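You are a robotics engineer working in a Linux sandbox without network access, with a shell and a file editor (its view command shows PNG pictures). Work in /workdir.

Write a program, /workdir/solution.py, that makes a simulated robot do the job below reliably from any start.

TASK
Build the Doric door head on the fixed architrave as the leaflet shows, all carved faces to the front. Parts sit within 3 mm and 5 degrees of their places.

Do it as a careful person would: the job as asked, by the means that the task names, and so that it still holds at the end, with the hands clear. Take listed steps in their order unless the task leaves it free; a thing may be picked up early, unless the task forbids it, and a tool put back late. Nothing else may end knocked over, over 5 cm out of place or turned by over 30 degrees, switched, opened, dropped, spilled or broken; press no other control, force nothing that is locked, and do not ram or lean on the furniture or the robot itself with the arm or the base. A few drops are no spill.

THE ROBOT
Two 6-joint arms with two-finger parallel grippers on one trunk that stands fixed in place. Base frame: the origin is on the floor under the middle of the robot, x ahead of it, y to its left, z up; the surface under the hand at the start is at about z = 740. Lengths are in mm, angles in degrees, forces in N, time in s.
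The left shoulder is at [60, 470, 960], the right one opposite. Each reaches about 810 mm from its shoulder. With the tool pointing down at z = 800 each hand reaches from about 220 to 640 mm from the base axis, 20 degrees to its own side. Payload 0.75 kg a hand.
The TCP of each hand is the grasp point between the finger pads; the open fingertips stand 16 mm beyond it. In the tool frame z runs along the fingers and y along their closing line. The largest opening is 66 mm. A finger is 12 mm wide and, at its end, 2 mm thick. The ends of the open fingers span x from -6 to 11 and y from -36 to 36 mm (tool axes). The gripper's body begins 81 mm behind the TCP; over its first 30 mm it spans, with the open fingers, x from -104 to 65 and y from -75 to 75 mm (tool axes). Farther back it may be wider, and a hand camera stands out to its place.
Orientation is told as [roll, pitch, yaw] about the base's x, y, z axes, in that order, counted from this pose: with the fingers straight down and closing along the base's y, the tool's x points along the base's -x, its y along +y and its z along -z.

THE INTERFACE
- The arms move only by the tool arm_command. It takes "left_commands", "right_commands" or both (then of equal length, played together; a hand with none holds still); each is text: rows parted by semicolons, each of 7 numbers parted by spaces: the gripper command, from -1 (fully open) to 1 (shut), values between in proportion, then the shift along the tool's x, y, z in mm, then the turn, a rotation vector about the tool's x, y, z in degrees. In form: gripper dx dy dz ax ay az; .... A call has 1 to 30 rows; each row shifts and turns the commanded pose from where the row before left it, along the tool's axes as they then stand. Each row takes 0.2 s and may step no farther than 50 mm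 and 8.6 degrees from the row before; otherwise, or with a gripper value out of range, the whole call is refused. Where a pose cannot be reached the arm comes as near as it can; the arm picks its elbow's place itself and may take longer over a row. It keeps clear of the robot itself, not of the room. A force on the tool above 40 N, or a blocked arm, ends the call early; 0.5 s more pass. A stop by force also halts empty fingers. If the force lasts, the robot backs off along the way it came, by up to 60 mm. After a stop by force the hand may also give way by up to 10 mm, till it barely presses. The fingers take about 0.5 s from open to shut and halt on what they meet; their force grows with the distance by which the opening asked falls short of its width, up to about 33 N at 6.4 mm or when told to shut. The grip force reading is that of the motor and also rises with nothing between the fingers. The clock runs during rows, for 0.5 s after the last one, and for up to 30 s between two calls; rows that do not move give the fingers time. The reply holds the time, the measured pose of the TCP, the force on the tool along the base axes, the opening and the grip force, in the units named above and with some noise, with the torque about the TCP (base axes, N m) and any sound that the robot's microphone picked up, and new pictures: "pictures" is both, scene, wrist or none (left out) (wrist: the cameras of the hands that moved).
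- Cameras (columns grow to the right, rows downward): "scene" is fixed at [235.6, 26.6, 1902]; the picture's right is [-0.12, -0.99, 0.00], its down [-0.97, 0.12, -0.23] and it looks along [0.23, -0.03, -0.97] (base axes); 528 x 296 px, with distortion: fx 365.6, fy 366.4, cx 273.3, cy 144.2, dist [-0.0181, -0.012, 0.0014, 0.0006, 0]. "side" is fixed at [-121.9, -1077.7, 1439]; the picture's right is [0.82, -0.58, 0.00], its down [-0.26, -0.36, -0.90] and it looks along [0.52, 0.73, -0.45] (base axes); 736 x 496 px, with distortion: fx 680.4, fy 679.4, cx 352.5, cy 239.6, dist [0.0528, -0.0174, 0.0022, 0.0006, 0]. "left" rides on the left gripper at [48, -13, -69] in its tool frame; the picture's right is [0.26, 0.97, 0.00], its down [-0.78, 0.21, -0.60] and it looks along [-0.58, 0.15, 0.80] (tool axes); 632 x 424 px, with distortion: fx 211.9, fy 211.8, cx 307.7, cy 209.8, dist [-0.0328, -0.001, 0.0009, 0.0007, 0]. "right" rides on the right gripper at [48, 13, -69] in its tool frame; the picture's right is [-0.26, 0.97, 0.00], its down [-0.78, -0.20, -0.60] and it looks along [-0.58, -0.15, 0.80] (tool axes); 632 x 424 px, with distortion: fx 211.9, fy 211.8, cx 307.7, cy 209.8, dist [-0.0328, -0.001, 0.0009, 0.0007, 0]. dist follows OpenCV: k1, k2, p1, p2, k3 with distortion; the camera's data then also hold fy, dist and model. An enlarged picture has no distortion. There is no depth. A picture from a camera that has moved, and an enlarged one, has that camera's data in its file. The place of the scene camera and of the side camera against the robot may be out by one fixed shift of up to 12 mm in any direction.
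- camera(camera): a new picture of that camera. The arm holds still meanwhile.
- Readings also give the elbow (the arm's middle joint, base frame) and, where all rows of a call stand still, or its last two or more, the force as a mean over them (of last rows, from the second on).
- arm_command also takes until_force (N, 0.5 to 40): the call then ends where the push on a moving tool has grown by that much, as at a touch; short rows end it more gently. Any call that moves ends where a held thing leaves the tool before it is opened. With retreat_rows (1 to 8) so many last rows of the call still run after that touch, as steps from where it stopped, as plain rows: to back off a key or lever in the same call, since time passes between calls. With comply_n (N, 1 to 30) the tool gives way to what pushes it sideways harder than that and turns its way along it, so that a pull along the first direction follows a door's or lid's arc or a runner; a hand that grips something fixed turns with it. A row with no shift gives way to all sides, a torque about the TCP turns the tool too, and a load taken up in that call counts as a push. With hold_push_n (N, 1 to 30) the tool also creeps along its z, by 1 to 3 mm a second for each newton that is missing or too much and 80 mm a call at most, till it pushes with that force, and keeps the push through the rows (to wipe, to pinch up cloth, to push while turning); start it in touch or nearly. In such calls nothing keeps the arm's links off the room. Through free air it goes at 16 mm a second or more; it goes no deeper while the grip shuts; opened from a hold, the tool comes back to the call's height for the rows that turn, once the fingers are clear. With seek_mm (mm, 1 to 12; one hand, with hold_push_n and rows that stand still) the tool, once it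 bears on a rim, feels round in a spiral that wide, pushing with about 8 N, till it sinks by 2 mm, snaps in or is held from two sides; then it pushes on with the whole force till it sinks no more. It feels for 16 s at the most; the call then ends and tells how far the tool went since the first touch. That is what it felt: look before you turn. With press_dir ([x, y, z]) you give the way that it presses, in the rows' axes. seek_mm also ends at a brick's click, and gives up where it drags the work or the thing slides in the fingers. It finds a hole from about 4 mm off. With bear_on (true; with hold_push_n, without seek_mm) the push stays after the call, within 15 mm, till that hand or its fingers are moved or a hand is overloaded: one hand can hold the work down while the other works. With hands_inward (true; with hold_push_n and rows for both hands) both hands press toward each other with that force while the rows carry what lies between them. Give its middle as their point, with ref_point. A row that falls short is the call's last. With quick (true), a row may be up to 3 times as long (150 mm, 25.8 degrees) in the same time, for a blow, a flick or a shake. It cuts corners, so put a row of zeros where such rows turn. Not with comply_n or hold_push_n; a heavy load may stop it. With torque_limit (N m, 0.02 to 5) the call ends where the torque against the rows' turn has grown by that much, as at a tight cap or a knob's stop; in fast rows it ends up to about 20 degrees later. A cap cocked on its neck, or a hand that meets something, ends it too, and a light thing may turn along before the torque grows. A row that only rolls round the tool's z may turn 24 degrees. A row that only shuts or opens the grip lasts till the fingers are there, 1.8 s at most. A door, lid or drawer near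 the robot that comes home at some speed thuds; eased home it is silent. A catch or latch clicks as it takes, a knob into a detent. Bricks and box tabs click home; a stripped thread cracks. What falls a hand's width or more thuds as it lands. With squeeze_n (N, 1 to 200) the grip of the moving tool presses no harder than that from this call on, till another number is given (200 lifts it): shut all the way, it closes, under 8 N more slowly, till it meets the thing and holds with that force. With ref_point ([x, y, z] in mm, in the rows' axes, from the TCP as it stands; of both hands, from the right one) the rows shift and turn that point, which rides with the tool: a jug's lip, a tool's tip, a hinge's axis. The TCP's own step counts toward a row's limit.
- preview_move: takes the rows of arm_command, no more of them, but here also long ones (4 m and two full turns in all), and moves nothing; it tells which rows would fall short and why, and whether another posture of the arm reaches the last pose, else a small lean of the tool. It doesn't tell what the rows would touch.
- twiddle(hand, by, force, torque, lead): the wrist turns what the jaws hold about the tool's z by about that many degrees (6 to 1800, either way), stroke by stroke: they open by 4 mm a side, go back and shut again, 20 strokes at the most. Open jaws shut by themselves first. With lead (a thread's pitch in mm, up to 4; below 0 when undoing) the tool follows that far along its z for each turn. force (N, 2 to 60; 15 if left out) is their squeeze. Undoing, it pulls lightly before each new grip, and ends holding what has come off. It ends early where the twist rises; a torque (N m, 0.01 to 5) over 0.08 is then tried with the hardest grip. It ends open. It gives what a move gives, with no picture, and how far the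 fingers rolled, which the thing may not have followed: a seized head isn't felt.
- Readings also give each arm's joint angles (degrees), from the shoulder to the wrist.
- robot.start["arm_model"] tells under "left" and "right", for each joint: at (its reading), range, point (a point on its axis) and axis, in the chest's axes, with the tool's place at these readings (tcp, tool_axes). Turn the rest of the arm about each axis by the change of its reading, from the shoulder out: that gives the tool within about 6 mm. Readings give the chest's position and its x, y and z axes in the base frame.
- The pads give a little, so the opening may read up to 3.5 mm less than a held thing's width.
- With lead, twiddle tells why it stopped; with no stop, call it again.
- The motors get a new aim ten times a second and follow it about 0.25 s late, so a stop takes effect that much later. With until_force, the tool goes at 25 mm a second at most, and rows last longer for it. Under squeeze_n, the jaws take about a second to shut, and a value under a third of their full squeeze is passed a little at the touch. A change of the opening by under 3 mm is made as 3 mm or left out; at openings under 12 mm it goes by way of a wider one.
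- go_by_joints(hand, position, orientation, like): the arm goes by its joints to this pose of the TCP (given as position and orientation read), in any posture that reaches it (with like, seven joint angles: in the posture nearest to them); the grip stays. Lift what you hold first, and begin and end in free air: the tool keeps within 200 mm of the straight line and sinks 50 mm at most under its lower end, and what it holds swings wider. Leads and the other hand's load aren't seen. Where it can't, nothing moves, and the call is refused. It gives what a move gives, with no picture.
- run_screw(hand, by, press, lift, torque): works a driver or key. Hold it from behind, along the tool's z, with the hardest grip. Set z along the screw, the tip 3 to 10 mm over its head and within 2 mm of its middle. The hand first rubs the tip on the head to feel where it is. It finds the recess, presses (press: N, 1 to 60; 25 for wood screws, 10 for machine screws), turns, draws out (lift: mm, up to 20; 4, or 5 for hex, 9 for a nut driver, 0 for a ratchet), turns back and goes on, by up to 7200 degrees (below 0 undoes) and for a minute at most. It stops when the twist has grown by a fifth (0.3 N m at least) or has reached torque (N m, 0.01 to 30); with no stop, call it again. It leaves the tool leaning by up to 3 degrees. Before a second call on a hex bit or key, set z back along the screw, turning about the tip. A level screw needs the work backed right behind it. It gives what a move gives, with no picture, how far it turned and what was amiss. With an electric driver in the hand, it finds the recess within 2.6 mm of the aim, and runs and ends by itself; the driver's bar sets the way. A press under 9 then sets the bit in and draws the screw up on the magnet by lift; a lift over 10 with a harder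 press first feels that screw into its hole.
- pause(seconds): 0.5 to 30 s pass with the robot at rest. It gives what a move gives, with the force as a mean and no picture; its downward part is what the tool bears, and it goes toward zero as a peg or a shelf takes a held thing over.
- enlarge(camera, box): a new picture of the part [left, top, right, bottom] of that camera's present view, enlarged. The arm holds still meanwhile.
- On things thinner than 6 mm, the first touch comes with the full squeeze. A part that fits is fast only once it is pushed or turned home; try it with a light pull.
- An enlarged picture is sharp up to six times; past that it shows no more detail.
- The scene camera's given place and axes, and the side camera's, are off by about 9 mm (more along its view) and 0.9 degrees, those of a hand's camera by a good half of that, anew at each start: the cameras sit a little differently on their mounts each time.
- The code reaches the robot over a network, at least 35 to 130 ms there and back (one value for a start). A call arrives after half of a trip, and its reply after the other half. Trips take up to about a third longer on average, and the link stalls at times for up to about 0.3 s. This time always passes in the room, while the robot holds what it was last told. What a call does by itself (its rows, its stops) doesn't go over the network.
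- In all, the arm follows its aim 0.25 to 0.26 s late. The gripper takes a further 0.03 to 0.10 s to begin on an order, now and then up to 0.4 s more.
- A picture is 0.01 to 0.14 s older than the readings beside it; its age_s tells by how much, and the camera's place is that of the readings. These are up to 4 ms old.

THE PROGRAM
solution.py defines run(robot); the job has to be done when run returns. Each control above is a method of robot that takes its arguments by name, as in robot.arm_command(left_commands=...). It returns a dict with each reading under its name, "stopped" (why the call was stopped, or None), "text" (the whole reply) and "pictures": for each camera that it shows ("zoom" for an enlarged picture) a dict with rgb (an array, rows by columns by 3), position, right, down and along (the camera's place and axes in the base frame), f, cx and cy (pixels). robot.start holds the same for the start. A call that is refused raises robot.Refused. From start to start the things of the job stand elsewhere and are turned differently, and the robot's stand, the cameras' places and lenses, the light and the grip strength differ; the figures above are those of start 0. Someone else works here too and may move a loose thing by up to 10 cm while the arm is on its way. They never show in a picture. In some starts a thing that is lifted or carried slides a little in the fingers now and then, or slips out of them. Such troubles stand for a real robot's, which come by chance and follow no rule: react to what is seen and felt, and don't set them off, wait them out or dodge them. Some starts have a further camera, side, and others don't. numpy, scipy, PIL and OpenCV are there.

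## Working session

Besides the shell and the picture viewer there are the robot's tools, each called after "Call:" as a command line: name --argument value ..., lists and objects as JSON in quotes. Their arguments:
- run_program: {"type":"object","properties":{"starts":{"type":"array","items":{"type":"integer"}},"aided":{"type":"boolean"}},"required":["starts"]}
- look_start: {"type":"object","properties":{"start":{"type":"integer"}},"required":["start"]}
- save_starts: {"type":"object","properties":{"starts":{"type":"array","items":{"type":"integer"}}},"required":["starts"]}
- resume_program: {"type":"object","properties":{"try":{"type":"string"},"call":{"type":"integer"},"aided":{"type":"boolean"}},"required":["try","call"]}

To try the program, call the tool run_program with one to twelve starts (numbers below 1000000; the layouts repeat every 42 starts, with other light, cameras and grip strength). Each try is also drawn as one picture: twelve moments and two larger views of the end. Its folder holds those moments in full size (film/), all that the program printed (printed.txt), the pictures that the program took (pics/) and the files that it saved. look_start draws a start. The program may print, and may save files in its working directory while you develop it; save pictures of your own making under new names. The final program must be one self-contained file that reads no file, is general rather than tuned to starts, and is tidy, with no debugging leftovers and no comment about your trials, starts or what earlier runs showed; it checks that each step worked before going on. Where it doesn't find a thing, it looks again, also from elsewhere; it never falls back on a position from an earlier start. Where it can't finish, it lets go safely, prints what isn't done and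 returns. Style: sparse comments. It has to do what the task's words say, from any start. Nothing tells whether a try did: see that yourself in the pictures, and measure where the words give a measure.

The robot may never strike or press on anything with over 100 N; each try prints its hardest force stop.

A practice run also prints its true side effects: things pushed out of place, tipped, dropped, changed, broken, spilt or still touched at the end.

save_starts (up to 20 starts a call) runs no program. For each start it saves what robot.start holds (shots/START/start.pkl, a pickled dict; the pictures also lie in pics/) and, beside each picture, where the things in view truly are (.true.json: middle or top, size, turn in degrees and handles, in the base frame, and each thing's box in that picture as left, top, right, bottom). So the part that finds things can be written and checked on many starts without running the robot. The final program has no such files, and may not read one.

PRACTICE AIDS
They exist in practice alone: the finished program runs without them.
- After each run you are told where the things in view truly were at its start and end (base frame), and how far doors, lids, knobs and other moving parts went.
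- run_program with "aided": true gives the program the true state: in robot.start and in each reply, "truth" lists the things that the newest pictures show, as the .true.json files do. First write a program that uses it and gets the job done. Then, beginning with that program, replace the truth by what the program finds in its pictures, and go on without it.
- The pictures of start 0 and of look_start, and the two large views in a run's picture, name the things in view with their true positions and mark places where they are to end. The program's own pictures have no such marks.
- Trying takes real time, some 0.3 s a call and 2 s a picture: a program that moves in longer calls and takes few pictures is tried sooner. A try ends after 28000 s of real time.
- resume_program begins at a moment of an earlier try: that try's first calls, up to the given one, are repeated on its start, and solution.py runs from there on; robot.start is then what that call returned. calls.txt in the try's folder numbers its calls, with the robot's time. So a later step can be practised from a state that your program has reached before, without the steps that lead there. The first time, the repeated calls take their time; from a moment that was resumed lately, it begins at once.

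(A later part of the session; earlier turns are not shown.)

```bash
cd /workdir; wc -l src/*; ls dev runs | head -120
```

```text
      0 src/__pycache__
    196 src/arms.py
    144 src/geometry.py
    320 src/handling.py
      5 src/header.txt
    267 src/job.py
      7 src/notes.py
    156 src/overhead.py
    224 src/planning.py
    209 src/shapes.py
    223 src/vision.py
    258 src/world.py
   2009 total
dev:
__pycache__
b.sh
ba.py
ba0.pkl
ba1.pkl
ba2.pkl
brief.sh
build.py
bundle.py
dentil.py
dims.py
draw.py
drv.sh
harness.py
holds.py
kin.py
offline.py
rehold.py
remiss.py
replay.py
rig.py
seen.py
show.py
slidetest.py
small.py
spy.py
stats.py
sub.py
surveys.py
under.py
vis.py

runs:
010_start0
010_start12
010_start8
010_start9
011_start0
012_start0
013_start1
013_start10
013_start5
014_start10
014_start5
015_start0
016_start0
017_start0
018_start0
018_start1
018_start10
019_start1
020_start0
020_start2
020_start3
020_start4
020_start5
020_start6
021_start4
022_start10
022_start11
022_start12
022_start7
022_start8
022_start9
023_start13wc: src/__pycache__: Is a directory
```

```bash
cd /workdir; cat src/header.txt; cat src/geometry.py; cat src/shapes.py
```

```text
"""Builds the Doric door head.

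The parts are found in the scene camera's pictures. Each hand's camera is fitted to models of the parts, which
calibrates that arm, measures how a part sits in the fingers, steers it into its seat and checks it there.
"""
from collections import Counter
from itertools import product

import cv2
import numpy as np
from scipy.spatial import ConvexHull, cKDTree

RAD = np.pi / 180
DOWN = np.diag([-1.0, 1.0, -1.0])
UP = np.array([0.0, 0.0, 1.0])
TABLE_Z = 740.0


# ---------------------------------------------------------------- poses (4 x 4, mm and degrees)

def vec(*a):
    return np.array(a, float)


def norm(v, axis=-1):
    return np.linalg.norm(v, axis=axis)


def unit(v):
    return v / norm(v)[..., None]


def rot(v):
    return cv2.Rodrigues(np.asarray(v, float) * RAD)[0]


def rotvec(R):
    v = vec(R[2, 1] - R[1, 2], R[0, 2] - R[2, 0], R[1, 0] - R[0, 1]) / 2
    sin, cos = norm(v), (np.trace(R) - 1) / 2
    if cos < -0.999:
        return cv2.Rodrigues(np.ascontiguousarray(R))[0].ravel() / RAD
    return v * np.arctan2(sin, cos) / RAD / max(sin, 1e-12)


def rx(deg):
    return rot((deg, 0, 0))


def ry(deg):
    return rot((0, deg, 0))


def rz(deg):
    return rot((0, 0, deg))


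def pose(R=None, p=(0, 0, 0)):
    T = np.eye(4)
    if R is not None:
        T[:3, :3] = R
    T[:3, 3] = p
    return T


def at(x=0.0, y=0.0, z=0.0):
    return pose(None, (x, y, z))


def inv(T):
    return pose(T[:3, :3].T, -T[:3, :3].T @ T[:3, 3])


def apply(T, P):
    if T.ndim > 2:
        return P @ T[:, :3, :3].transpose(0, 2, 1) + T[:, None, :3, 3]
    return P @ T[:3, :3].T + T[:3, 3]


def raised(T, by):
    return at(z=by) @ T


def apart(A, B):
    return norm(A[:3, 3] - B[:3, 3]), norm(rotvec(A[:3, :3].T @ B[:3, :3]))


def blend(A, B, s):
    return pose(A[:3, :3] @ rot(s * rotvec(A[:3, :3].T @ B[:3, :3])), (1 - s) * A[:3, 3] + s * B[:3, 3])


def nudge(T, d, about):
    """T shifted by d[:3] and turned by d[3:] about a point."""
    R = rot(d[3:])
    return pose(R @ T[:3, :3], about + R @ (T[:3, 3] - about) + d[:3])


def offset(T, T0, about):
    """The nudge that takes T0 to T."""
    D = T @ inv(T0)
    return np.r_[apply(D, about) - about, rotvec(D[:3, :3])]


def spread(mm, deg):
    return np.diag(np.r_[np.broadcast_to(mm, 3), np.broadcast_to(deg, 3)] ** 2.0)


class Chain:
    """An arm's joints: azimuth, shoulder, elbow, forearm roll, wrist pitch, wrist roll."""
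    UPPER, FORE, HAND, CRANK = 305.94, 300.0, 199.7, 11.31
    LOW = vec(-115, -90, 24, -150, 14, -165)
    HIGH = vec(115, 66, 160, 150, 118, 165)
    FLANGE = np.array([[0, 0, 1.0], [0, 1, 0], [-1, 0, 0]])

    def __init__(self, shoulder):
        self.shoulder = shoulder

    def frames(self, q):
        R1 = rz(q[0])
        elbow = self.shoulder + R1 @ ry(q[1] + self.CRANK)[:, 2] * self.UPPER
        R3 = R1 @ ry(q[1] + q[2] - 90)
        wrist = elbow + R3[:, 0] * self.FORE
        R4 = R3 @ rx(q[3])
        R5 = R4 @ ry(q[4])
        T = pose(R5 @ rx(q[5]) @ self.FLANGE, wrist + R5[:, 0] * self.HAND)
        axes = np.array([UP, R1[:, 1], R1[:, 1], R3[:, 0], R4[:, 1], R5[:, 0]])
        return T, np.array([self.shoulder, self.shoulder, elbow, wrist, wrist, wrist]), axes

    def tool(self, q):
        return self.frames(q)[0]

    def jacobian(self, q, about):
        _, points, axes = self.frames(q)
        return np.vstack([np.cross(axes, about - points).T * RAD, axes.T])

    def joints(self, T):
        """The angles for one tool pose or for an array of them; out of reach, the arm is straight."""
        x, y, z = np.moveaxis(T[..., :3, 3] - T[..., :3, 2] * self.HAND - self.shoulder, -1, 0)
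        azimuth = np.arctan2(y, x)
        bend = np.arccos(np.clip((x * x + y * y + z * z - self.UPPER ** 2 - self.FORE ** 2) / (2 * self.UPPER * self.FORE), -1, 1))
        lean = np.arctan2(np.hypot(x, y), z) - np.arctan2(self.FORE * np.sin(bend), self.UPPER + self.FORE * np.cos(bend))
        out = np.stack([np.cos(azimuth), np.sin(azimuth), 0 * x], -1)
        along = out * np.sin(lean + bend)[..., None] + UP * np.cos(lean + bend)[..., None]
        across = np.cross(UP, out)
        M = np.stack([along, across, np.cross(along, across)], -2) @ T[..., :3, :3] @ self.FLANGE.T
        return np.stack([azimuth, lean - self.CRANK * RAD, bend + self.CRANK * RAD, np.arctan2(M[..., 1, 0], -M[..., 2, 0]),
                         np.arccos(np.clip(M[..., 0, 0], -1, 1)), np.arctan2(M[..., 0, 1], M[..., 0, 2])], -1) / RAD

    def allows(self, q, slack=0.0):
        return ((q > self.LOW - slack) & (q < self.HIGH + slack)).all(-1)
from geometry import *


# ---------------------------------------------------------------- part models (x across, front towards -y, z up)

TABLE, CREAM, TAN, BRICK, WALNUT, PAPER, ROBOT, UNKNOWN = range(8)
REDNESS = vec(0.0, 0.18, 0.28, 0.5, 0.41, 0.15, 0.0, 0.0)


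def inset(poly, by):
    d = unit(np.roll(poly, -1, 0) - poly)
    n = np.c_[-d[:, 1], d[:, 0]]
    n *= np.sign((n * (poly.mean(0) - poly)).sum())
    m = np.roll(n, 1, 0)
    return poly + by * (n + m) / (1 + (n * m).sum(1))[:, None]


def prism(poly, z0, z1, top=0.0, foot=0.0):
    poly = np.array(poly, float)
    rings = [(poly, z0 + foot), (poly, z1 - top)] + [(inset(poly, c), z) for c, z in ((foot, z0), (top, z1)) if c]
    return np.vstack([np.c_[ring, np.full(len(ring), z)] for ring, z in rings])


def box(x0, x1, y0, y1, z0, z1, top=0.0, foot=0.0):
    return prism([(x0, y0), (x1, y0), (x1, y1), (x0, y1)], z0, z1, top, foot)


def block(x0, x1, y0, y1, z0, z1, bevel=0.8):
    middle, half = vec(x0 + x1, y0 + y1, z0 + z1) / 2, vec(x1 - x0, y1 - y0, z1 - z0) / 2
    return np.array([middle + signs * (half - bevel + bevel * e) for signs in product((-1, 1), repeat=3) for e in np.eye(3)])


def circle(x, y, r, n=12):
    a = np.arange(n) * 2 * np.pi / n
    return np.c_[x + r * np.cos(a), y + r * np.sin(a)]


def hull2(points):
    return cv2.convexHull(np.round(points).astype('i4'))


class Shape:
    """A union of convex pieces, with points along its creases."""

    def __init__(self, *groups, edges=True):
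        self.pieces = [np.array(v, float) for _, pieces in groups for v in pieces]
        self.stuff = [stuff for stuff, pieces in groups for _ in pieces]
        hulls = [ConvexHull(v) for v in self.pieces]
        self.planes = [h.equations[np.unique(h.equations.round(4), axis=0, return_index=True)[1]].astype('f4')
                       for h in hulls]
        self.corners = np.vstack(self.pieces)
        self.lo, self.hi = self.corners.min(0), self.corners.max(0)
        self.middle = (self.lo + self.hi) / 2
        if edges:
            self.trace(hulls)

    def depth(self, P):
        return np.min([(P @ p[:, :3].T + p[:, 3]).max(-1) for p in self.planes], 0)

    def trace(self, hulls):
        rows = []
        for h in hulls:
            for f, k in product(range(len(h.simplices)), range(3)):
                n1, n2 = h.equations[f, :3], h.equations[h.neighbors[f, k], :3]
                if h.neighbors[f, k] > f and n1 @ n2 < 0.9999:
                    a, b = h.points[np.delete(h.simplices[f], k)]
                    length = norm(b - a)
                    s = np.arange(int(length / (0.6 if length < 100 else 1.5)) + 1)
                    rows.append(np.c_[a + np.outer((s + 0.5) / len(s), b - a),
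                                      np.tile([*unit(b - a), *n1, *n2, length / len(s)], (len(s), 1)),
                                      (s * 0.618034 + 0.37 * len(rows)) % 1])
        e = np.vstack(rows)
        u, v = e[:, 6:9], np.cross(e[:, 3:6], e[:, 6:9])
        solid = sum((self.depth(e[:, :3] + 0.1 * (np.cos(w) * u + np.sin(w) * v)) < 0).astype(int)
                    for w in (np.arange(24) + 0.5) * np.pi / 12)
        # gentle creases and those of a chamfer that faces down show only on the outline
        smooth = ((u * e[:, 9:12]).sum(1) > 0.82) | (np.abs(e[:, [8, 11]] + 0.7) < 0.05).any(1)
        keep = np.where(smooth, solid <= 12, (np.abs(solid - 12) > 2) & (solid < 23))
        self.P, self.tangent, self.face1, self.face2 = np.split(e[keep, :12], 4, 1)
        self.share, self.lot, self.smooth = e[keep, 12], e[keep, 13], smooth[keep]

    def cast(self, origin, rays, reach, stuff):
        """Shortens `reach` along each ray to its first hit, noting what was hit."""
        with np.errstate(divide='ignore', invalid='ignore'):
            a, b = (self.lo - origin) / rays, (self.hi - origin) / rays
            near, far = np.minimum(a, b).max(1), np.maximum(a, b).min(1)
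            some = np.flatnonzero((near <= far) & (far > 0) & (near < reach))
            if not len(some):
                return
            d, best, what = rays[some].astype('f4').T, reach[some], stuff[some]
            for p, m in zip(self.planes, self.stuff):
                slope = p[:, :3] @ d
                t = -(p[:, :3] @ origin + p[:, 3] + 0.02).astype('f4')[:, None] / slope
                near = np.where(slope < 0, t, -1e9).max(0)
                hit = (near < np.where(slope >= 0, t, 1e9).min(0)) & (near > 0) & (near < best)
                best[hit], what[hit] = near[hit], m
            reach[some], stuff[some] = best, what


FRIEZE_Z, FRIEZE_H, BAND_H, SLOT_Z, CORONA_H = 58.0, 66.0, 36.0, 13.0, 17.7
BAND_Y, CORONA_Y, CROWN_Y = -1.3, -12.45, -14.55
TENONS = (-171.0, -57.0, 57.0, 171.0)
SLOTS = tuple(50.0 * (i - 3.5) for i in range(8))


def tenon(x, z):
    return box(x - 12, x + 12, -6, 6, z, z + 12, 1.5)


def pins(x, y, z):
    return [prism(circle(s * x, y, 4), z, z + 9, 1.5) for s in (-1, 1)]


def architrave():
    regulae = [box(x - 26, x + 26, -23, -20, 48.8, 51.3) for x in TENONS]
    return Shape((TAN, [box(-225, 225, -40.3, 40, 0, 17.5, 0.6)] + [tenon(x, FRIEZE_Z) for x in TENONS]),
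                 (CREAM, [box(-199, 199, -20, 20, 17.5, 51.3), box(-204, 204, -25.3, 20, 51.3, FRIEZE_Z, 0.6)] + regulae))


def triglyph():
    h = FRIEZE_H
    bars = [prism([(a, -15.9), (a + 4.1, -20), (b - 4.1, -20), (b, -15.9)], 0, 56)
            for a, b in ((-26, -8.7), (-8.7, 8.7), (8.7, 26))]
    return Shape((BRICK, [box(-26, 26, 4.25, 20, 0, h), box(-19.65, 19.65, -4.25, 4.25, 0, h),
                          box(-26, 26, -15.9, -4.25, 0, h), box(-26, 26, -20, -15.9, 56, h), tenon(0, h)] + bars))


def panel():
    rosette = np.vstack([np.insert(circle(0, 32.5, r, 20), 1, y, 1) for r, y in ((22.4, -11), (19.8, -15.9))])
    tongues = [box(a, b, -3.95, 3.95, 0, 65, 0.8, 0.8) for a, b in ((-36.9, -29), (29, 36.9))]
    return Shape((CREAM, [box(-30.55, 30.55, -11, 17.1, 0, 65, 0.8, 0.8), rosette] + tongues))


def band():
    pieces = [box(-204.8, 204.8, -11, 21, 0, BAND_H), box(-204.8, 204.8, -21, -11, 0, SLOT_Z)]
    for a, b in zip((None,) + SLOTS, SLOTS + (None,)):
        left = [(-204.8, -11), (-204.8, -21)] if a is None else [(a + 9.05, -11), (a + 5.9, -21)]
        right = [(204.8, -21), (204.8, -11)] if b is None else [(b - 5.9, -21), (b - 9.05, -11)]
        pieces.append(prism(left + right, SLOT_Z, BAND_H))
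    return Shape((CREAM, pieces), (TAN, pins(150, 3, BAND_H)))


def dentil():
    tail = prism([(-5.15, -1.5), (5.15, -1.5), (8.55, 9.8), (-8.55, 9.8)], 0, 23, 1.25, 1.1)
    return Shape((WALNUT, [box(-14.1, 14.1, -17.9, 0, 0, 23, 0.8, 0.8), tail]))


def corona():
    return Shape((CREAM, [block(-212.8, 212.8, -29, 29, 0, CORONA_H)]), (TAN, pins(120, -4, CORONA_H)))


def crown():
    rings = [np.array([(x, y, z) for x in (e - 226.5, 226.5 - e) for y in (e - 28.9, 28.9)])
             for z, e in ((0, 14), (4.5, 13.5), (8.5, 10.7), (12, 7), (15.5, 3.3), (19, 0.7), (22, 0), (26, 0))]
    return Shape((BRICK, [np.vstack(rings[:2]), np.vstack(rings[1:3]), np.vstack(rings[2:])]))


def leaflet():
    strips = [[(x, 19.1 * k + t - 95, 31.75 * k) for x in (-210, 210) for k in (i, i + 1) for t in (0, 4)] for i in range(8)]
    return Shape((PAPER, strips + [box(-210, 210, -95, 95, 0, 3)]))


SHAPES = {make.__name__: make() for make in (architrave, triglyph, panel, band, dentil, corona, crown, leaflet)}


class Body:
    def __init__(self, kind, T=None, shape=None):
        self.kind, self.T, self.shape = kind, T, shape or SHAPES[kind]
        self.seat, self.facing, self.doubtful = None, 0.0, False

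    @property
    def middle(self):
        return apply(self.T, self.shape.middle)

    @property
    def perched(self):
        return apply(self.T, self.shape.corners)[:, 2].min() > TABLE_Z + 10

    def moved(self, T):
        return Body(self.kind, T, self.shape)


def cast(bodies, origin, rays):
    reach, stuff = np.full(len(rays), 5000.0), np.full(len(rays), UNKNOWN)
    down = rays[:, 2] < -0.05
    t = (TABLE_Z - origin[2]) / rays[down, 2]
    x, y, _ = (origin + rays[down] * t[:, None]).T
    reach[down] = t + 40
    stuff[down] = np.where((x > 200) & (x < 950) & (np.abs(y) < 570), TABLE, UNKNOWN)
    for b in bodies:
        R = b.T[:3, :3]
        b.shape.cast((origin - b.T[:3, 3]) @ R, rays @ R, reach, stuff)
    return reach, stuff


def finger(s):
    blade = [(x, s * y, z) for x in (-5, 11) for y, z in ((-1, 18), (4, 18))]
    waist = [(x, s * y, -31) for x in (-26, 22) for y in (2, 20)]
    root = [(x, s * y, z) for x in (-30, 31) for y in (4, 29) for z in (-40, -56)]
    slide = box(-20, 22, min(4 * s, 29 * s), max(4 * s, 29 * s), -75, -50)
    return Shape((ROBOT, [blade + waist, waist + root, slide]), edges=False)


FINGERS = {s: finger(s) for s in (-1, 1)}


def fingers(tool, opening):
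    return [Body('finger', tool @ at(y=s * opening / 2), shape) for s, shape in FINGERS.items()]
Body.__getstate__ = lambda b: {k: v for k, v in b.__dict__.items() if k != 'shape'}  #D
```

```bash
cd /workdir; cat src/vision.py; cat src/arms.py; cat src/notes.py
```

```text
from shapes import *


# ---------------------------------------------------------------- fitting the models to edges in pictures

def sample(image, where):
    where = where.astype('f4')
    return cv2.remap(image, where[..., 0], where[..., 1], cv2.INTER_LINEAR, borderMode=cv2.BORDER_REPLICATE)


def camera_pose(data):
    u, _, v = np.linalg.svd(np.array([data['right'], data['down'], data['along']]).T)
    return pose(u @ v, data['position'])


class Picture:
    def __init__(self, data):
        self.rgb, self.given = data['rgb'], camera_pose(data)
        self.size = np.array(self.rgb.shape[1::-1])
        self.f, self.c = vec(data['f'], data.get('fy', data['f'])), vec(data['cx'], data['cy'])
        self.dist = np.zeros(5) if data.get('dist') is None else np.array(data['dist'], float)
        self.tone = cv2.GaussianBlur(np.sqrt(self.rgb.astype('f4') + 6), (0, 0), 0.8)
        self.gx, self.gy = (cv2.Scharr(self.tone, -1, a, b, scale=1 / 32) for a, b in ((1, 0), (0, 1)))
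        self.red = 2 * np.log(self.tone[..., 0] / self.tone[..., 1])
        self.grain = max(0.025, float(np.median(norm(self.gx[::3, ::3]))))

    def project(self, Q):
        x, y = (Q[:, :2] / np.maximum(Q[:, 2:], 1.0)).T
        k1, k2, p1, p2, k3 = self.dist
        r = np.minimum(x * x + y * y, 1.3 * norm(self.c / self.f) ** 2)
        g = 1 + r * (k1 + r * (k2 + r * k3))
        return np.c_[x * g + 2 * p1 * x * y + p2 * (r + 2 * x * x), y * g + p1 * (r + 2 * y * y) + 2 * p2 * x * y] * self.f + self.c

    def rays(self, uv):
        flat = cv2.undistortPoints(((uv - self.c) / self.f).reshape(-1, 1, 2), np.eye(3), self.dist)[:, 0]
        return unit(np.c_[flat, np.ones(len(flat))])

    def inside(self, uv, border=3):
        return ((uv > border) & (uv < self.size - 1 - border)).all(1)


class Outline:
    """The edge points of some bodies that a picture should show."""

    def __init__(self, pic, C, bodies, others, spacing=4.0, most=400):
        self.pic, eye, parts = pic, C[:3, 3], []
        for k, b in enumerate(bodies):
            s, M = b.shape, inv(C) @ b.T
            Q = apply(M, s.P)
            uv = pic.project(Q)
            step = norm(pic.project(Q + s.tangent @ M[:3, :3].T) - uv)
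            view = s.P - inv(M)[:3, 3]
            rim = (view * s.face1).sum(1) * (view * s.face2).sum(1) < 0
            ok = (Q[:, 2] > 8) & pic.inside(uv) & (rim | ~s.smooth) & (step * Q[:, 2] > 0.15 * pic.f[0])
            share = step * s.share
            i = np.flatnonzero(ok & (s.lot < share / max(spacing, share[ok].sum() / (2.5 * most))))
            parts.append((np.full(len(i), k), s.P[i], s.tangent[i], apply(b.T, s.P[i]), s.tangent[i] @ b.T[:3, :3].T, rim[i]))
        who, P, tangent, X, t, rim = (np.concatenate(c) for c in zip(*parts))
        rays, everything, distance = unit(X - eye), list(bodies) + list(others), norm(X - eye)
        i = np.flatnonzero(cast(everything, eye, rays)[0] > distance - 0.4)
        aside = unit(np.cross(t[i], rays[i])) / pic.f[0]
        if len(i) > 8:
            # of edges that fall together in the picture, one counts
            near, j = cKDTree(rays[i]).query(rays[i], 8)
            rank = distance[i] - 1000 * rim[i]
            covered = (np.abs((rays[i][j] * aside[:, None]).sum(2)) * pic.f[0] ** 2 < 1.5) & (near * pic.f[0] < 3 * spacing)
            covered &= (np.abs((aside[j] * aside[:, None]).sum(2)) * pic.f[0] ** 2 > 0.97) & (rank[j] < rank[:, None])
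            single = ~(covered & (norm(np.cross(X[i][j] - X[i, None], t[i, None])) > 0.3)).any(1)
            i, aside = i[single], aside[single]
        sides = cast(everything, eye, np.vstack([rays[i] - 2.5 * aside, rays[i] + 2.5 * aside]))[1].reshape(2, -1)
        clear = (sides != ROBOT).all(0)
        i, sides = i[clear], sides[:, clear]
        self.who, self.P, self.tangent = who[i], P[i], tangent[i]
        self.known, self.step = (sides != UNKNOWN).all(0), REDNESS[sides[1]] - REDNESS[sides[0]]
        self.place(C, bodies)

    def place(self, C, bodies):
        T = (inv(C) @ np.array([b.T for b in bodies]))[self.who]
        self.Q = np.einsum('nij,nj->ni', T[:, :3, :3], self.P) + T[:, :3, 3]
        self.uv = self.pic.project(self.Q)
        t = self.pic.project(self.Q + 0.1 * np.einsum('nij,nj->ni', T[:, :3, :3], self.tangent)) - self.uv
        self.normal = np.c_[t[:, 1], -t[:, 0]] / (norm(t)[:, None] + 1e-12)

    def search(self, reach):
        """The best few picture edges across each point, and how well they suit it."""
        pic, n = self.pic, self.normal
        s = np.arange(-reach - 2, reach + 3)
        line = self.uv[:, None] + s[None, :, None] * n[:, None]
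        t = 1.5 * np.c_[-n[:, 1], n[:, 0]][:, None]
        gx, gy = (sum(sample(g, line + k * t) for k in (-1, 0, 1)) / 3 for g in (pic.gx, pic.gy))
        nx, ny = n[:, 0, None, None], n[:, 1, None, None]
        across, along, red = norm(gx * nx + gy * ny), norm(gy * nx - gx * ny), sample(pic.red, line)
        a, m, b = across[:, 1:-3], across[:, 2:-2], across[:, 3:-1]
        peak = (m >= a) & (m > b) & (m > 2 * along[:, 2:-2]) & (m > 2 * pic.grain)
        miss = (red[:, 4:] - red[:, :-4] - self.step[:, None]) / (0.11 + 0.3 * np.abs(self.step[:, None]))
        suits = np.where(self.known[:, None], 0.15 + 0.85 * np.exp(-0.5 * miss ** 2), 0.6)
        worth = peak * suits * m / (m + 5 * pic.grain)
        where = s[2:-2] + peak * 0.5 * (a - b) / np.minimum(a - 2 * m + b, -1e-9)
        top = np.argsort(-worth, 1)[:, :4]
        self.worth = np.take_along_axis(worth, top, 1)
        self.found = self.uv[:, None] + np.take_along_axis(where, top, 1)[..., None] * n[:, None]
        # parallel model edges close by compete for the same picture edge
        j = cKDTree(self.uv).query(self.uv, list(range(1, min(len(n), 12) + 1)))[1]
        to = self.uv[j] - self.uv[:, None]
        off = (to * n[:, None]).sum(2)
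        beside = (np.abs((n[j] * n[:, None]).sum(2)) > 0.985) & (norm(to) < 20)
        self.rivals = np.c_[np.where(beside & (off < -0.5), off, -99).max(1), np.where(beside & (off > 0.5), off, 99).min(1)]

    def match(self, sigma):
        """Each point's distance to its edge and that match's weight."""
        d = ((self.found - self.uv[:, None]) * self.normal[:, None]).sum(2)
        near = np.exp(-0.5 * (d / sigma) ** 2)
        rivals = np.exp(-0.5 * ((d[..., None] - self.rivals[:, None]) / sigma) ** 2).sum(2)
        p = self.worth * near
        own = p * near / (near + rivals + 1e-12)
        self.fit = p.max(1)
        return (own * d).sum(1) / (own.sum(1) + 1e-9), own.sum(1) / (p.sum(1) + 0.15)

    def pull(self):
        """Pixels along the normal per mm of motion, in the camera's axes."""
        n = self.normal * self.pic.f / self.Q[:, 2:]
        return np.c_[n, -(n * self.Q[:, :2]).sum(1) / self.Q[:, 2]]


class Fit:
    """Fits a camera's pose and those of some bodies to pictures taken from one place.

    `camera` and the values of `priors` are an expected pose and its covariance; bodies without one stay put.
    """

    def __init__(self, pics, C, camera, bodies, priors, others=(), sigmas=(2.5, 1.6, 1.0, 0.8), most=400):
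        self.C, self.bodies = C, [b.moved(b.T) for b in bodies]
        for turn, sigma in enumerate(sigmas):
            if turn in (0, len(sigmas) // 2):
                self.outlines = [Outline(p, self.C, self.bodies, others, 4.0, most) for p in pics]
                self.outlines = [o for o in self.outlines if len(o.who)]
            for o in self.outlines:
                o.search(int(2.5 * sigma + 2))
            for _ in range(4):
                self.improve(sigma, camera, [priors.get(b) for b in bodies])
        count, hits = np.zeros(len(bodies)), np.zeros(len(bodies))
        for o in self.outlines:
            o.match(0.9)
            count += np.bincount(o.who, minlength=len(bodies))
            hits += np.bincount(o.who, o.fit, len(bodies))
        self.score, self.support = hits.sum() / max(count.sum(), 1), hits.sum() - 0.2 * count.sum()
        self.T, self.count = {b: c.T for b, c in zip(bodies, self.bodies)}, dict(zip(bodies, count))
        self.scores = dict(zip(bodies, hits / np.maximum(count, 1)))

    def improve(self, sigma, camera, priors):
        free = [k for k, prior in enumerate(priors) if prior]
        poses = [self.C] + [self.bodies[k].T for k in free]
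        middles = np.array([b.middle for b in self.bodies])
        pivots = [self.C[:3, 3]] + [middles[k] for k in free]
        H, g = np.zeros((6 * len(poses),) * 2), np.zeros(6 * len(poses))
        for o in self.outlines:
            d, w = o.match(sigma)
            pull, X = o.pull() @ self.C[:3, :3].T, apply(self.C, o.Q)
            own = np.c_[pull, np.cross(X - middles[o.who], pull) * RAD]
            J = np.hstack([-np.c_[pull, np.cross(X - pivots[0], pull) * RAD]] + [own * (o.who == k)[:, None] for k in free])
            w = w / (2 * max(sigma, 1.0)) ** 2
            H += J.T @ (J * w[:, None])
            g += J.T @ (w * d)
        for i, (expected, cov) in enumerate([camera or (self.C, 1e-12 * np.eye(6))] + [priors[k] for k in free]):
            block, W = slice(6 * i, 6 * i + 6), np.linalg.inv(cov)
            H[block, block] += W
            g[block] -= W @ offset(poses[i], expected, pivots[i])
        self.cov = np.linalg.inv(H)
        poses = [nudge(T, d, about) for T, d, about in zip(poses, 1.2 * (self.cov @ g).reshape(-1, 6), pivots)]
        self.C = poses[0]
        for k, T in zip(free, poses[1:]):
            self.bodies[k].T = T
        for o in self.outlines:
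            o.place(self.C, self.bodies)


def edge_maps(pic, blur, small):
    """Per edge direction: how much of an edge, and of a step in redness, lies near each pixel."""
    xx, xy, yy = ((a * b).sum(2) for a, b in ((pic.gx, pic.gx), (pic.gx, pic.gy), (pic.gy, pic.gy)))
    red_x, red_y = (cv2.Sobel(pic.red, -1, a, b, scale=1 / 8) for a, b in ((1, 0), (0, 1)))
    maps = []
    for w in np.arange(8, dtype='f4') * np.float32(np.pi / 8):
        c, s = np.cos(w), np.sin(w)
        power = np.maximum(c * c * xx + 2 * c * s * xy + s * s * yy, 0)
        facing = np.square(np.square(power / (xx + yy + 1e-9)))
        both = np.dstack([facing * power / (power + (6 * pic.grain) ** 2), facing * (c * red_x + s * red_y)])
        both = cv2.resize(both, None, fx=1 / small, fy=1 / small, interpolation=cv2.INTER_AREA)
        edge, step = cv2.split(cv2.GaussianBlur(both, (0, 0), blur / small) * blur)
        maps.append(np.dstack([edge - cv2.blur(edge, (int(8 * blur / small) | 1,) * 2), np.clip(2.5 * step, -0.6, 0.6)]))
    return np.array(maps)


def rough_poses(pic, C, bodies, others, reach, rolls, backs, blur=3.0, keep=4):
    """Camera poses, panned by up to `reach` pixels, from which the bodies would look as pictured."""
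    o = Outline(pic, C, bodies, others, 5.0, 120)
    if len(o.who) < 12:
        return []
    small = 2
    maps = edge_maps(pic, blur, small)
    some = np.random.default_rng(0).permutation(len(o.who))[:450]
    angle = np.round(np.arctan2(o.normal[some, 1], o.normal[some, 0]) / np.pi * 8).astype(int) % 16
    step = (o.step * o.known)[some] * np.where(angle < 8, 1, -1)
    Q, uv = o.Q[some], o.uv[some]
    z = unit(np.median(Q, 0))
    x = unit(np.cross([0, 1, 0], z))
    axes = np.array([x, np.cross(z, x), z])
    slopes = [(pic.project(Q @ rot(0.1 * a).T) - uv) * 10 for a in axes] + [pic.project(Q + z) - uv]
    g = np.arange(-int(reach / blur), int(reach / blur) + 1) * blur / pic.f[0] / RAD
    pans = np.array([p for p in product(g, g) if np.hypot(*p) <= 1.05 * g[-1]])
    panned = (pans[:, :1, None] * slopes[0] + pans[:, 1:, None] * slopes[1]).astype('f4') / small
    h, w = maps.shape[1:3]
    found = []
    for roll, back in product(rolls, backs):
        u, v = (panned + ((uv + roll * slopes[2] + back * slopes[3] + 0.5) / small).astype('f4')).astype('i4').transpose(2, 0, 1)
        seen = (u >= 0) & (u < w) & (v >= 0) & (v < h)
        got = maps.reshape(-1, 2)[np.where(seen, (angle % 8 * h + v) * w + u, 0)]
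        score = ((got[..., 0] + 3 * got[..., 1] * step) * seen).mean(1)
        found += [(score[i], *pans[i], roll, back) for i in np.argsort(-score)[:40]]
    best = []
    for f in np.array(sorted(found, reverse=True)):
        if len(best) < keep and all(norm(f[1:3] - other[1:3]) * RAD * pic.f[0] > 2.2 * blur for other in best):
            best.append(f)
    return [C @ inv(pose(rot(f[1:4] @ axes), f[4] * z)) for f in best]
from vision import *
from notes import *


# ---------------------------------------------------------------- the arms: calibration and control

PAD = vec(2, 0, 8)


class Setback(Exception):
    """A step didn't work; the state has to be looked at afresh."""


class Arm:
    """One arm. Its true tool pose is base * chain(readings + offsets), learnt from what its camera sees."""
    OPEN = 66.0
    FRICTION = vec(0.13, 0.84, 0.32, 0.18, 0.12, 0.11)
    # joint offsets, camera mount, base, and joint errors that hold only near one posture
    DOUBT = np.r_[1.2, 1.2, 1.2, 2, 2, 2.5, [5] * 3, [0.5] * 3, 16, 16, 2, 0.3, 0.3, 1, 0.05, 0.08, 0.1, 0.12, 0.12, 0.12]

    def __init__(self, name, start):
        self.name, self.side = name, 1 if name == 'left' else -1
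        self.chain = Chain(vec(*start['arm_model'][name]['point'][1]) + np.round(start['chest position']))
        self.x, self.cov = np.zeros(24), np.diag(self.DOUBT ** 2)
        self.opening, self.known_aim, self.parked, self.calibrated = self.OPEN, False, False, False
        self.held = self.hold = self.release = None
        self.q = self.aim = None
        self.read(start)
        self.lens = inv(self.chain.tool(self.q)) @ camera_pose(start['pictures'][name])
        self.aim, self.bias, self.heading = self.q.copy(), np.zeros(6), np.zeros(6)

    def read(self, reply):
        roll, pitch, yaw = reply[self.name + '_orientation']
        q = self.chain.joints(pose(rz(yaw) @ ry(pitch) @ rx(roll) @ DOWN, reply[self.name + '_position']))
        if self.q is not None:
            self.forget(np.exp(-(np.abs(q - self.q).max() / 25) ** 2))
        self.q, self.gap, self.angles = q, reply[self.name + '_finger_gap'], reply[self.name + '_joint angles']

    def forget(self, keep):
        scale = np.r_[np.ones(18), np.full(6, keep)]
        self.x, self.cov = self.x * scale, self.cov * np.outer(scale, scale) + np.diag((1 - scale ** 2) * self.DOUBT ** 2)

    def base(self):
        return nudge(np.eye(4), self.x[12:18], self.chain.shoulder)

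    def tool(self, q=None):
        return self.base() @ self.chain.tool((self.q if q is None else q) + self.x[:6] + self.x[18:])

    def joints(self, T):
        return self.chain.joints(inv(self.base()) @ T) - self.x[:6] - self.x[18:]

    def mount(self):
        return nudge(self.lens, self.x[6:12], self.lens[:3, 3])

    def expect(self, q):
        """The camera's pose at these readings, its covariance and its slope against the calibration."""
        T = self.tool(q)
        C = T @ self.mount()
        J = self.chain.jacobian(q + self.x[:6], apply(inv(self.base()), C[:3, 3]))
        base = np.eye(6)
        base[:3, 3:] = np.cross(np.eye(3), C[:3, 3] - self.chain.shoulder).T * RAD
        H = np.hstack([J, np.kron(np.eye(2), T[:3, :3]), base, J])
        return C, H @ self.cov @ H.T + spread(0.15, 0.05), H

    def learn(self, q, seen, seen_cov):
        C, S, H = self.expect(q)
        gain = self.cov @ H.T @ np.linalg.inv(S)
        change = gain @ offset(seen, C, C[:3, 3])
        self.x = self.x + change
        self.cov = self.cov - gain @ (S - seen_cov) @ gain.T + np.diag((0.04 * change) ** 2 + (0.002 * self.DOUBT) ** 2)

    def sag(self, q):
        _, points, _ = self.chain.frames(q)
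        elbow, wrist = norm((points[2:4] - points[0])[:, :2])
        return vec(0, -0.0013 * elbow - 0.0018 * wrist, -0.0017 * (wrist - elbow), 0, 0, 0)

    def lead(self, path):
        """The aims that draw the joints along a path against their friction."""
        aims, last = [], self.q.copy()
        for q in path:
            moves = np.abs(q - last) > 0.02
            self.heading = np.where(moves, np.sign(q - last), self.heading)
            last = np.where(moves, q, last)
            aims.append(q + self.bias + self.sag(q) + self.heading * self.FRICTION)
        return aims

    def note_lag(self, share):
        """Whatever a joint trails its aim by, beyond its sag and friction, is put down to bias."""
        self.bias = self.bias + share * (self.aim - self.q - self.sag(self.q) - self.heading * self.FRICTION - self.bias)

    def correction(self, error, about, weights):
        """Joint changes for a small error; joints that would have to turn round are left out where they can be."""
        J, e = weights @ self.chain.jacobian(self.q, about), weights @ error
        best = (e @ e, np.zeros(6))
        for used in product((0, 1), repeat=6):
            A = J * used
            d = np.linalg.solve(A.T @ A + 0.3 * np.eye(6), A.T @ e)
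            slop = (0.03 + 0.15 * self.FRICTION * (d * self.heading < 0)) * norm(A, 0)
            cost = norm(A @ d - e) ** 2 + slop @ slop
            if cost < best[0]:
                best = (cost, d)
        return best[1]

    def rows(self, aims):
        rows, T = [], self.chain.tool(self.aim)
        for aim in aims:
            step = inv(T) @ self.chain.tool(aim)
            T = T @ step
            rows.append(' '.join('%.4f' % v for v in (1 - 2 * self.opening / self.OPEN, *step[:3, 3], *rotvec(step[:3, :3]))))
        return ';'.join(rows)


class Arms:
    def __init__(self, robot):
        self.robot = robot
        self.both = [Arm(name, robot.start) for name in ('left', 'right')]

    def read(self, reply):
        for arm in self.both:
            arm.read(reply)
            if arm.held:
                arm.held.T = arm.tool() @ arm.hold
        return reply

    def take_aim(self, arm):
        """Makes the robot's commanded pose a known one again; for free air only."""
        if not arm.known_aim:
            aim = arm.q + arm.sag(arm.q)
            T = arm.chain.tool(aim)
            R = T[:3, :3] @ DOWN
            turns = vec(np.arctan2(R[2, 1], R[2, 2]), -np.arcsin(R[2, 0]), np.arctan2(R[1, 0], R[0, 0])) / RAD
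            try:
                self.read(self.robot.go_by_joints(hand=arm.name, position=T[:3, 3].tolist(), orientation=turns.tolist(),
                                                  like=list(arm.angles)))
            except self.robot.Refused:
                return
            arm.aim, arm.bias, arm.heading, arm.known_aim = aim, np.zeros(6), np.zeros(6), True

    def send(self, aims, rest=1, **options):
        """Plays equally long lists of joint aims, cut into rows that the robot takes."""
        paths = {arm: [arm.aim] for arm in aims}
        for step in zip(*aims.values()):
            n = 1
            for (arm, path), aim in zip(paths.items(), step):
                mm, deg = apart(arm.chain.tool(path[-1]), arm.chain.tool(aim))
                n = max(n, int(max(mm / 44, deg / 7.8, np.abs(aim - path[-1]).max() / 12)) + 1)
            for path, aim in zip(paths.values(), step):
                path += list(np.linspace(path[-1], aim, n + 1)[1:])
        paths = {arm: path[1:] + path[-1:] * rest for arm, path in paths.items()}
        for i in range(0, max(map(len, paths.values())), 30):
            rows = {arm.name + '_commands': arm.rows(path[i:i + 30]) for arm, path in paths.items()}
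            reply = self.read(self.robot.arm_command(**rows, **options))
            for arm, path in paths.items():
                arm.aim = path[i:i + 30][-1]
            if reply['stopped']:
                for arm in paths:
                    arm.aim, arm.bias, arm.known_aim = arm.q + arm.sag(arm.q), np.zeros(6), False
                raise Setback('a move was stopped: %s' % reply['stopped'])
            if any(arm.held and arm.gap < 12 for arm in paths):
                raise Setback('a part has slipped out')

    def follow(self, paths, rest=1, learn=1.0):
        self.send({arm: arm.lead(path) for arm, path in paths.items()}, rest)
        for arm in paths:
            arm.note_lag(learn)

    def glide(self, goals, step=12.0, **options):
        """Moves the tools along straight lines."""
        n = max(int(max(mm / step, deg / 6)) + 1 for mm, deg in (apart(arm.tool(), T) for arm, T in goals.items()))
        self.follow({arm: [arm.joints(blend(arm.tool(), T, (i + 1) / n)) for i in range(n)] for arm, T in goals.items()}, **options)

    def settle(self, goals, slack, turn, axes=None, points=None, tries=4):
        """Brings the tools to their goals within `slack` mm along the axes.

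        Tells by how many times that it missed; infinite if something is in the way.
        """
        for attempt in range(tries + 1):
            paths, worst = {}, 0
            for arm, T in goals.items():
                weights = np.kron(np.eye(2), (T[:3, :3] if axes is None else axes).T) / np.r_[slack, [turn] * 3][:, None]
                about = apply(arm.tool(), points[arm] if points else PAD)
                error = offset(T, arm.tool(), about)
                note('   settle', arm.name[0], error, np.abs(weights @ error).max())  #D
                if attempt and norm(error[:3]) > 8:
                    return np.inf
                worst = max(worst, np.abs(weights @ error).max())
                if np.abs(weights @ error).max() > 1:
                    paths[arm] = [arm.q + 0.85 * arm.correction(error, about, weights)]
            if not paths or attempt == tries:
                return worst
            self.follow(paths)

    def grip(self, openings, wait=2):
        for arm, mm in openings.items():
            arm.opening = float(np.clip(mm, 0, arm.OPEN))
        self.send({arm: [arm.aim] for arm in openings}, wait)
import numpy as np,time
np.set_printoptions(suppress=True,precision=1,linewidth=200)
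LOG={}
def note(*a):
    if 'f' in LOG: print(*[round(float(x),2) if isinstance(x,(float,np.floating)) else x for x in a],file=LOG['f'],flush=True)
def keep(*a,**k):
    if 'keep' in LOG: LOG['keep'](*a,**k)
```

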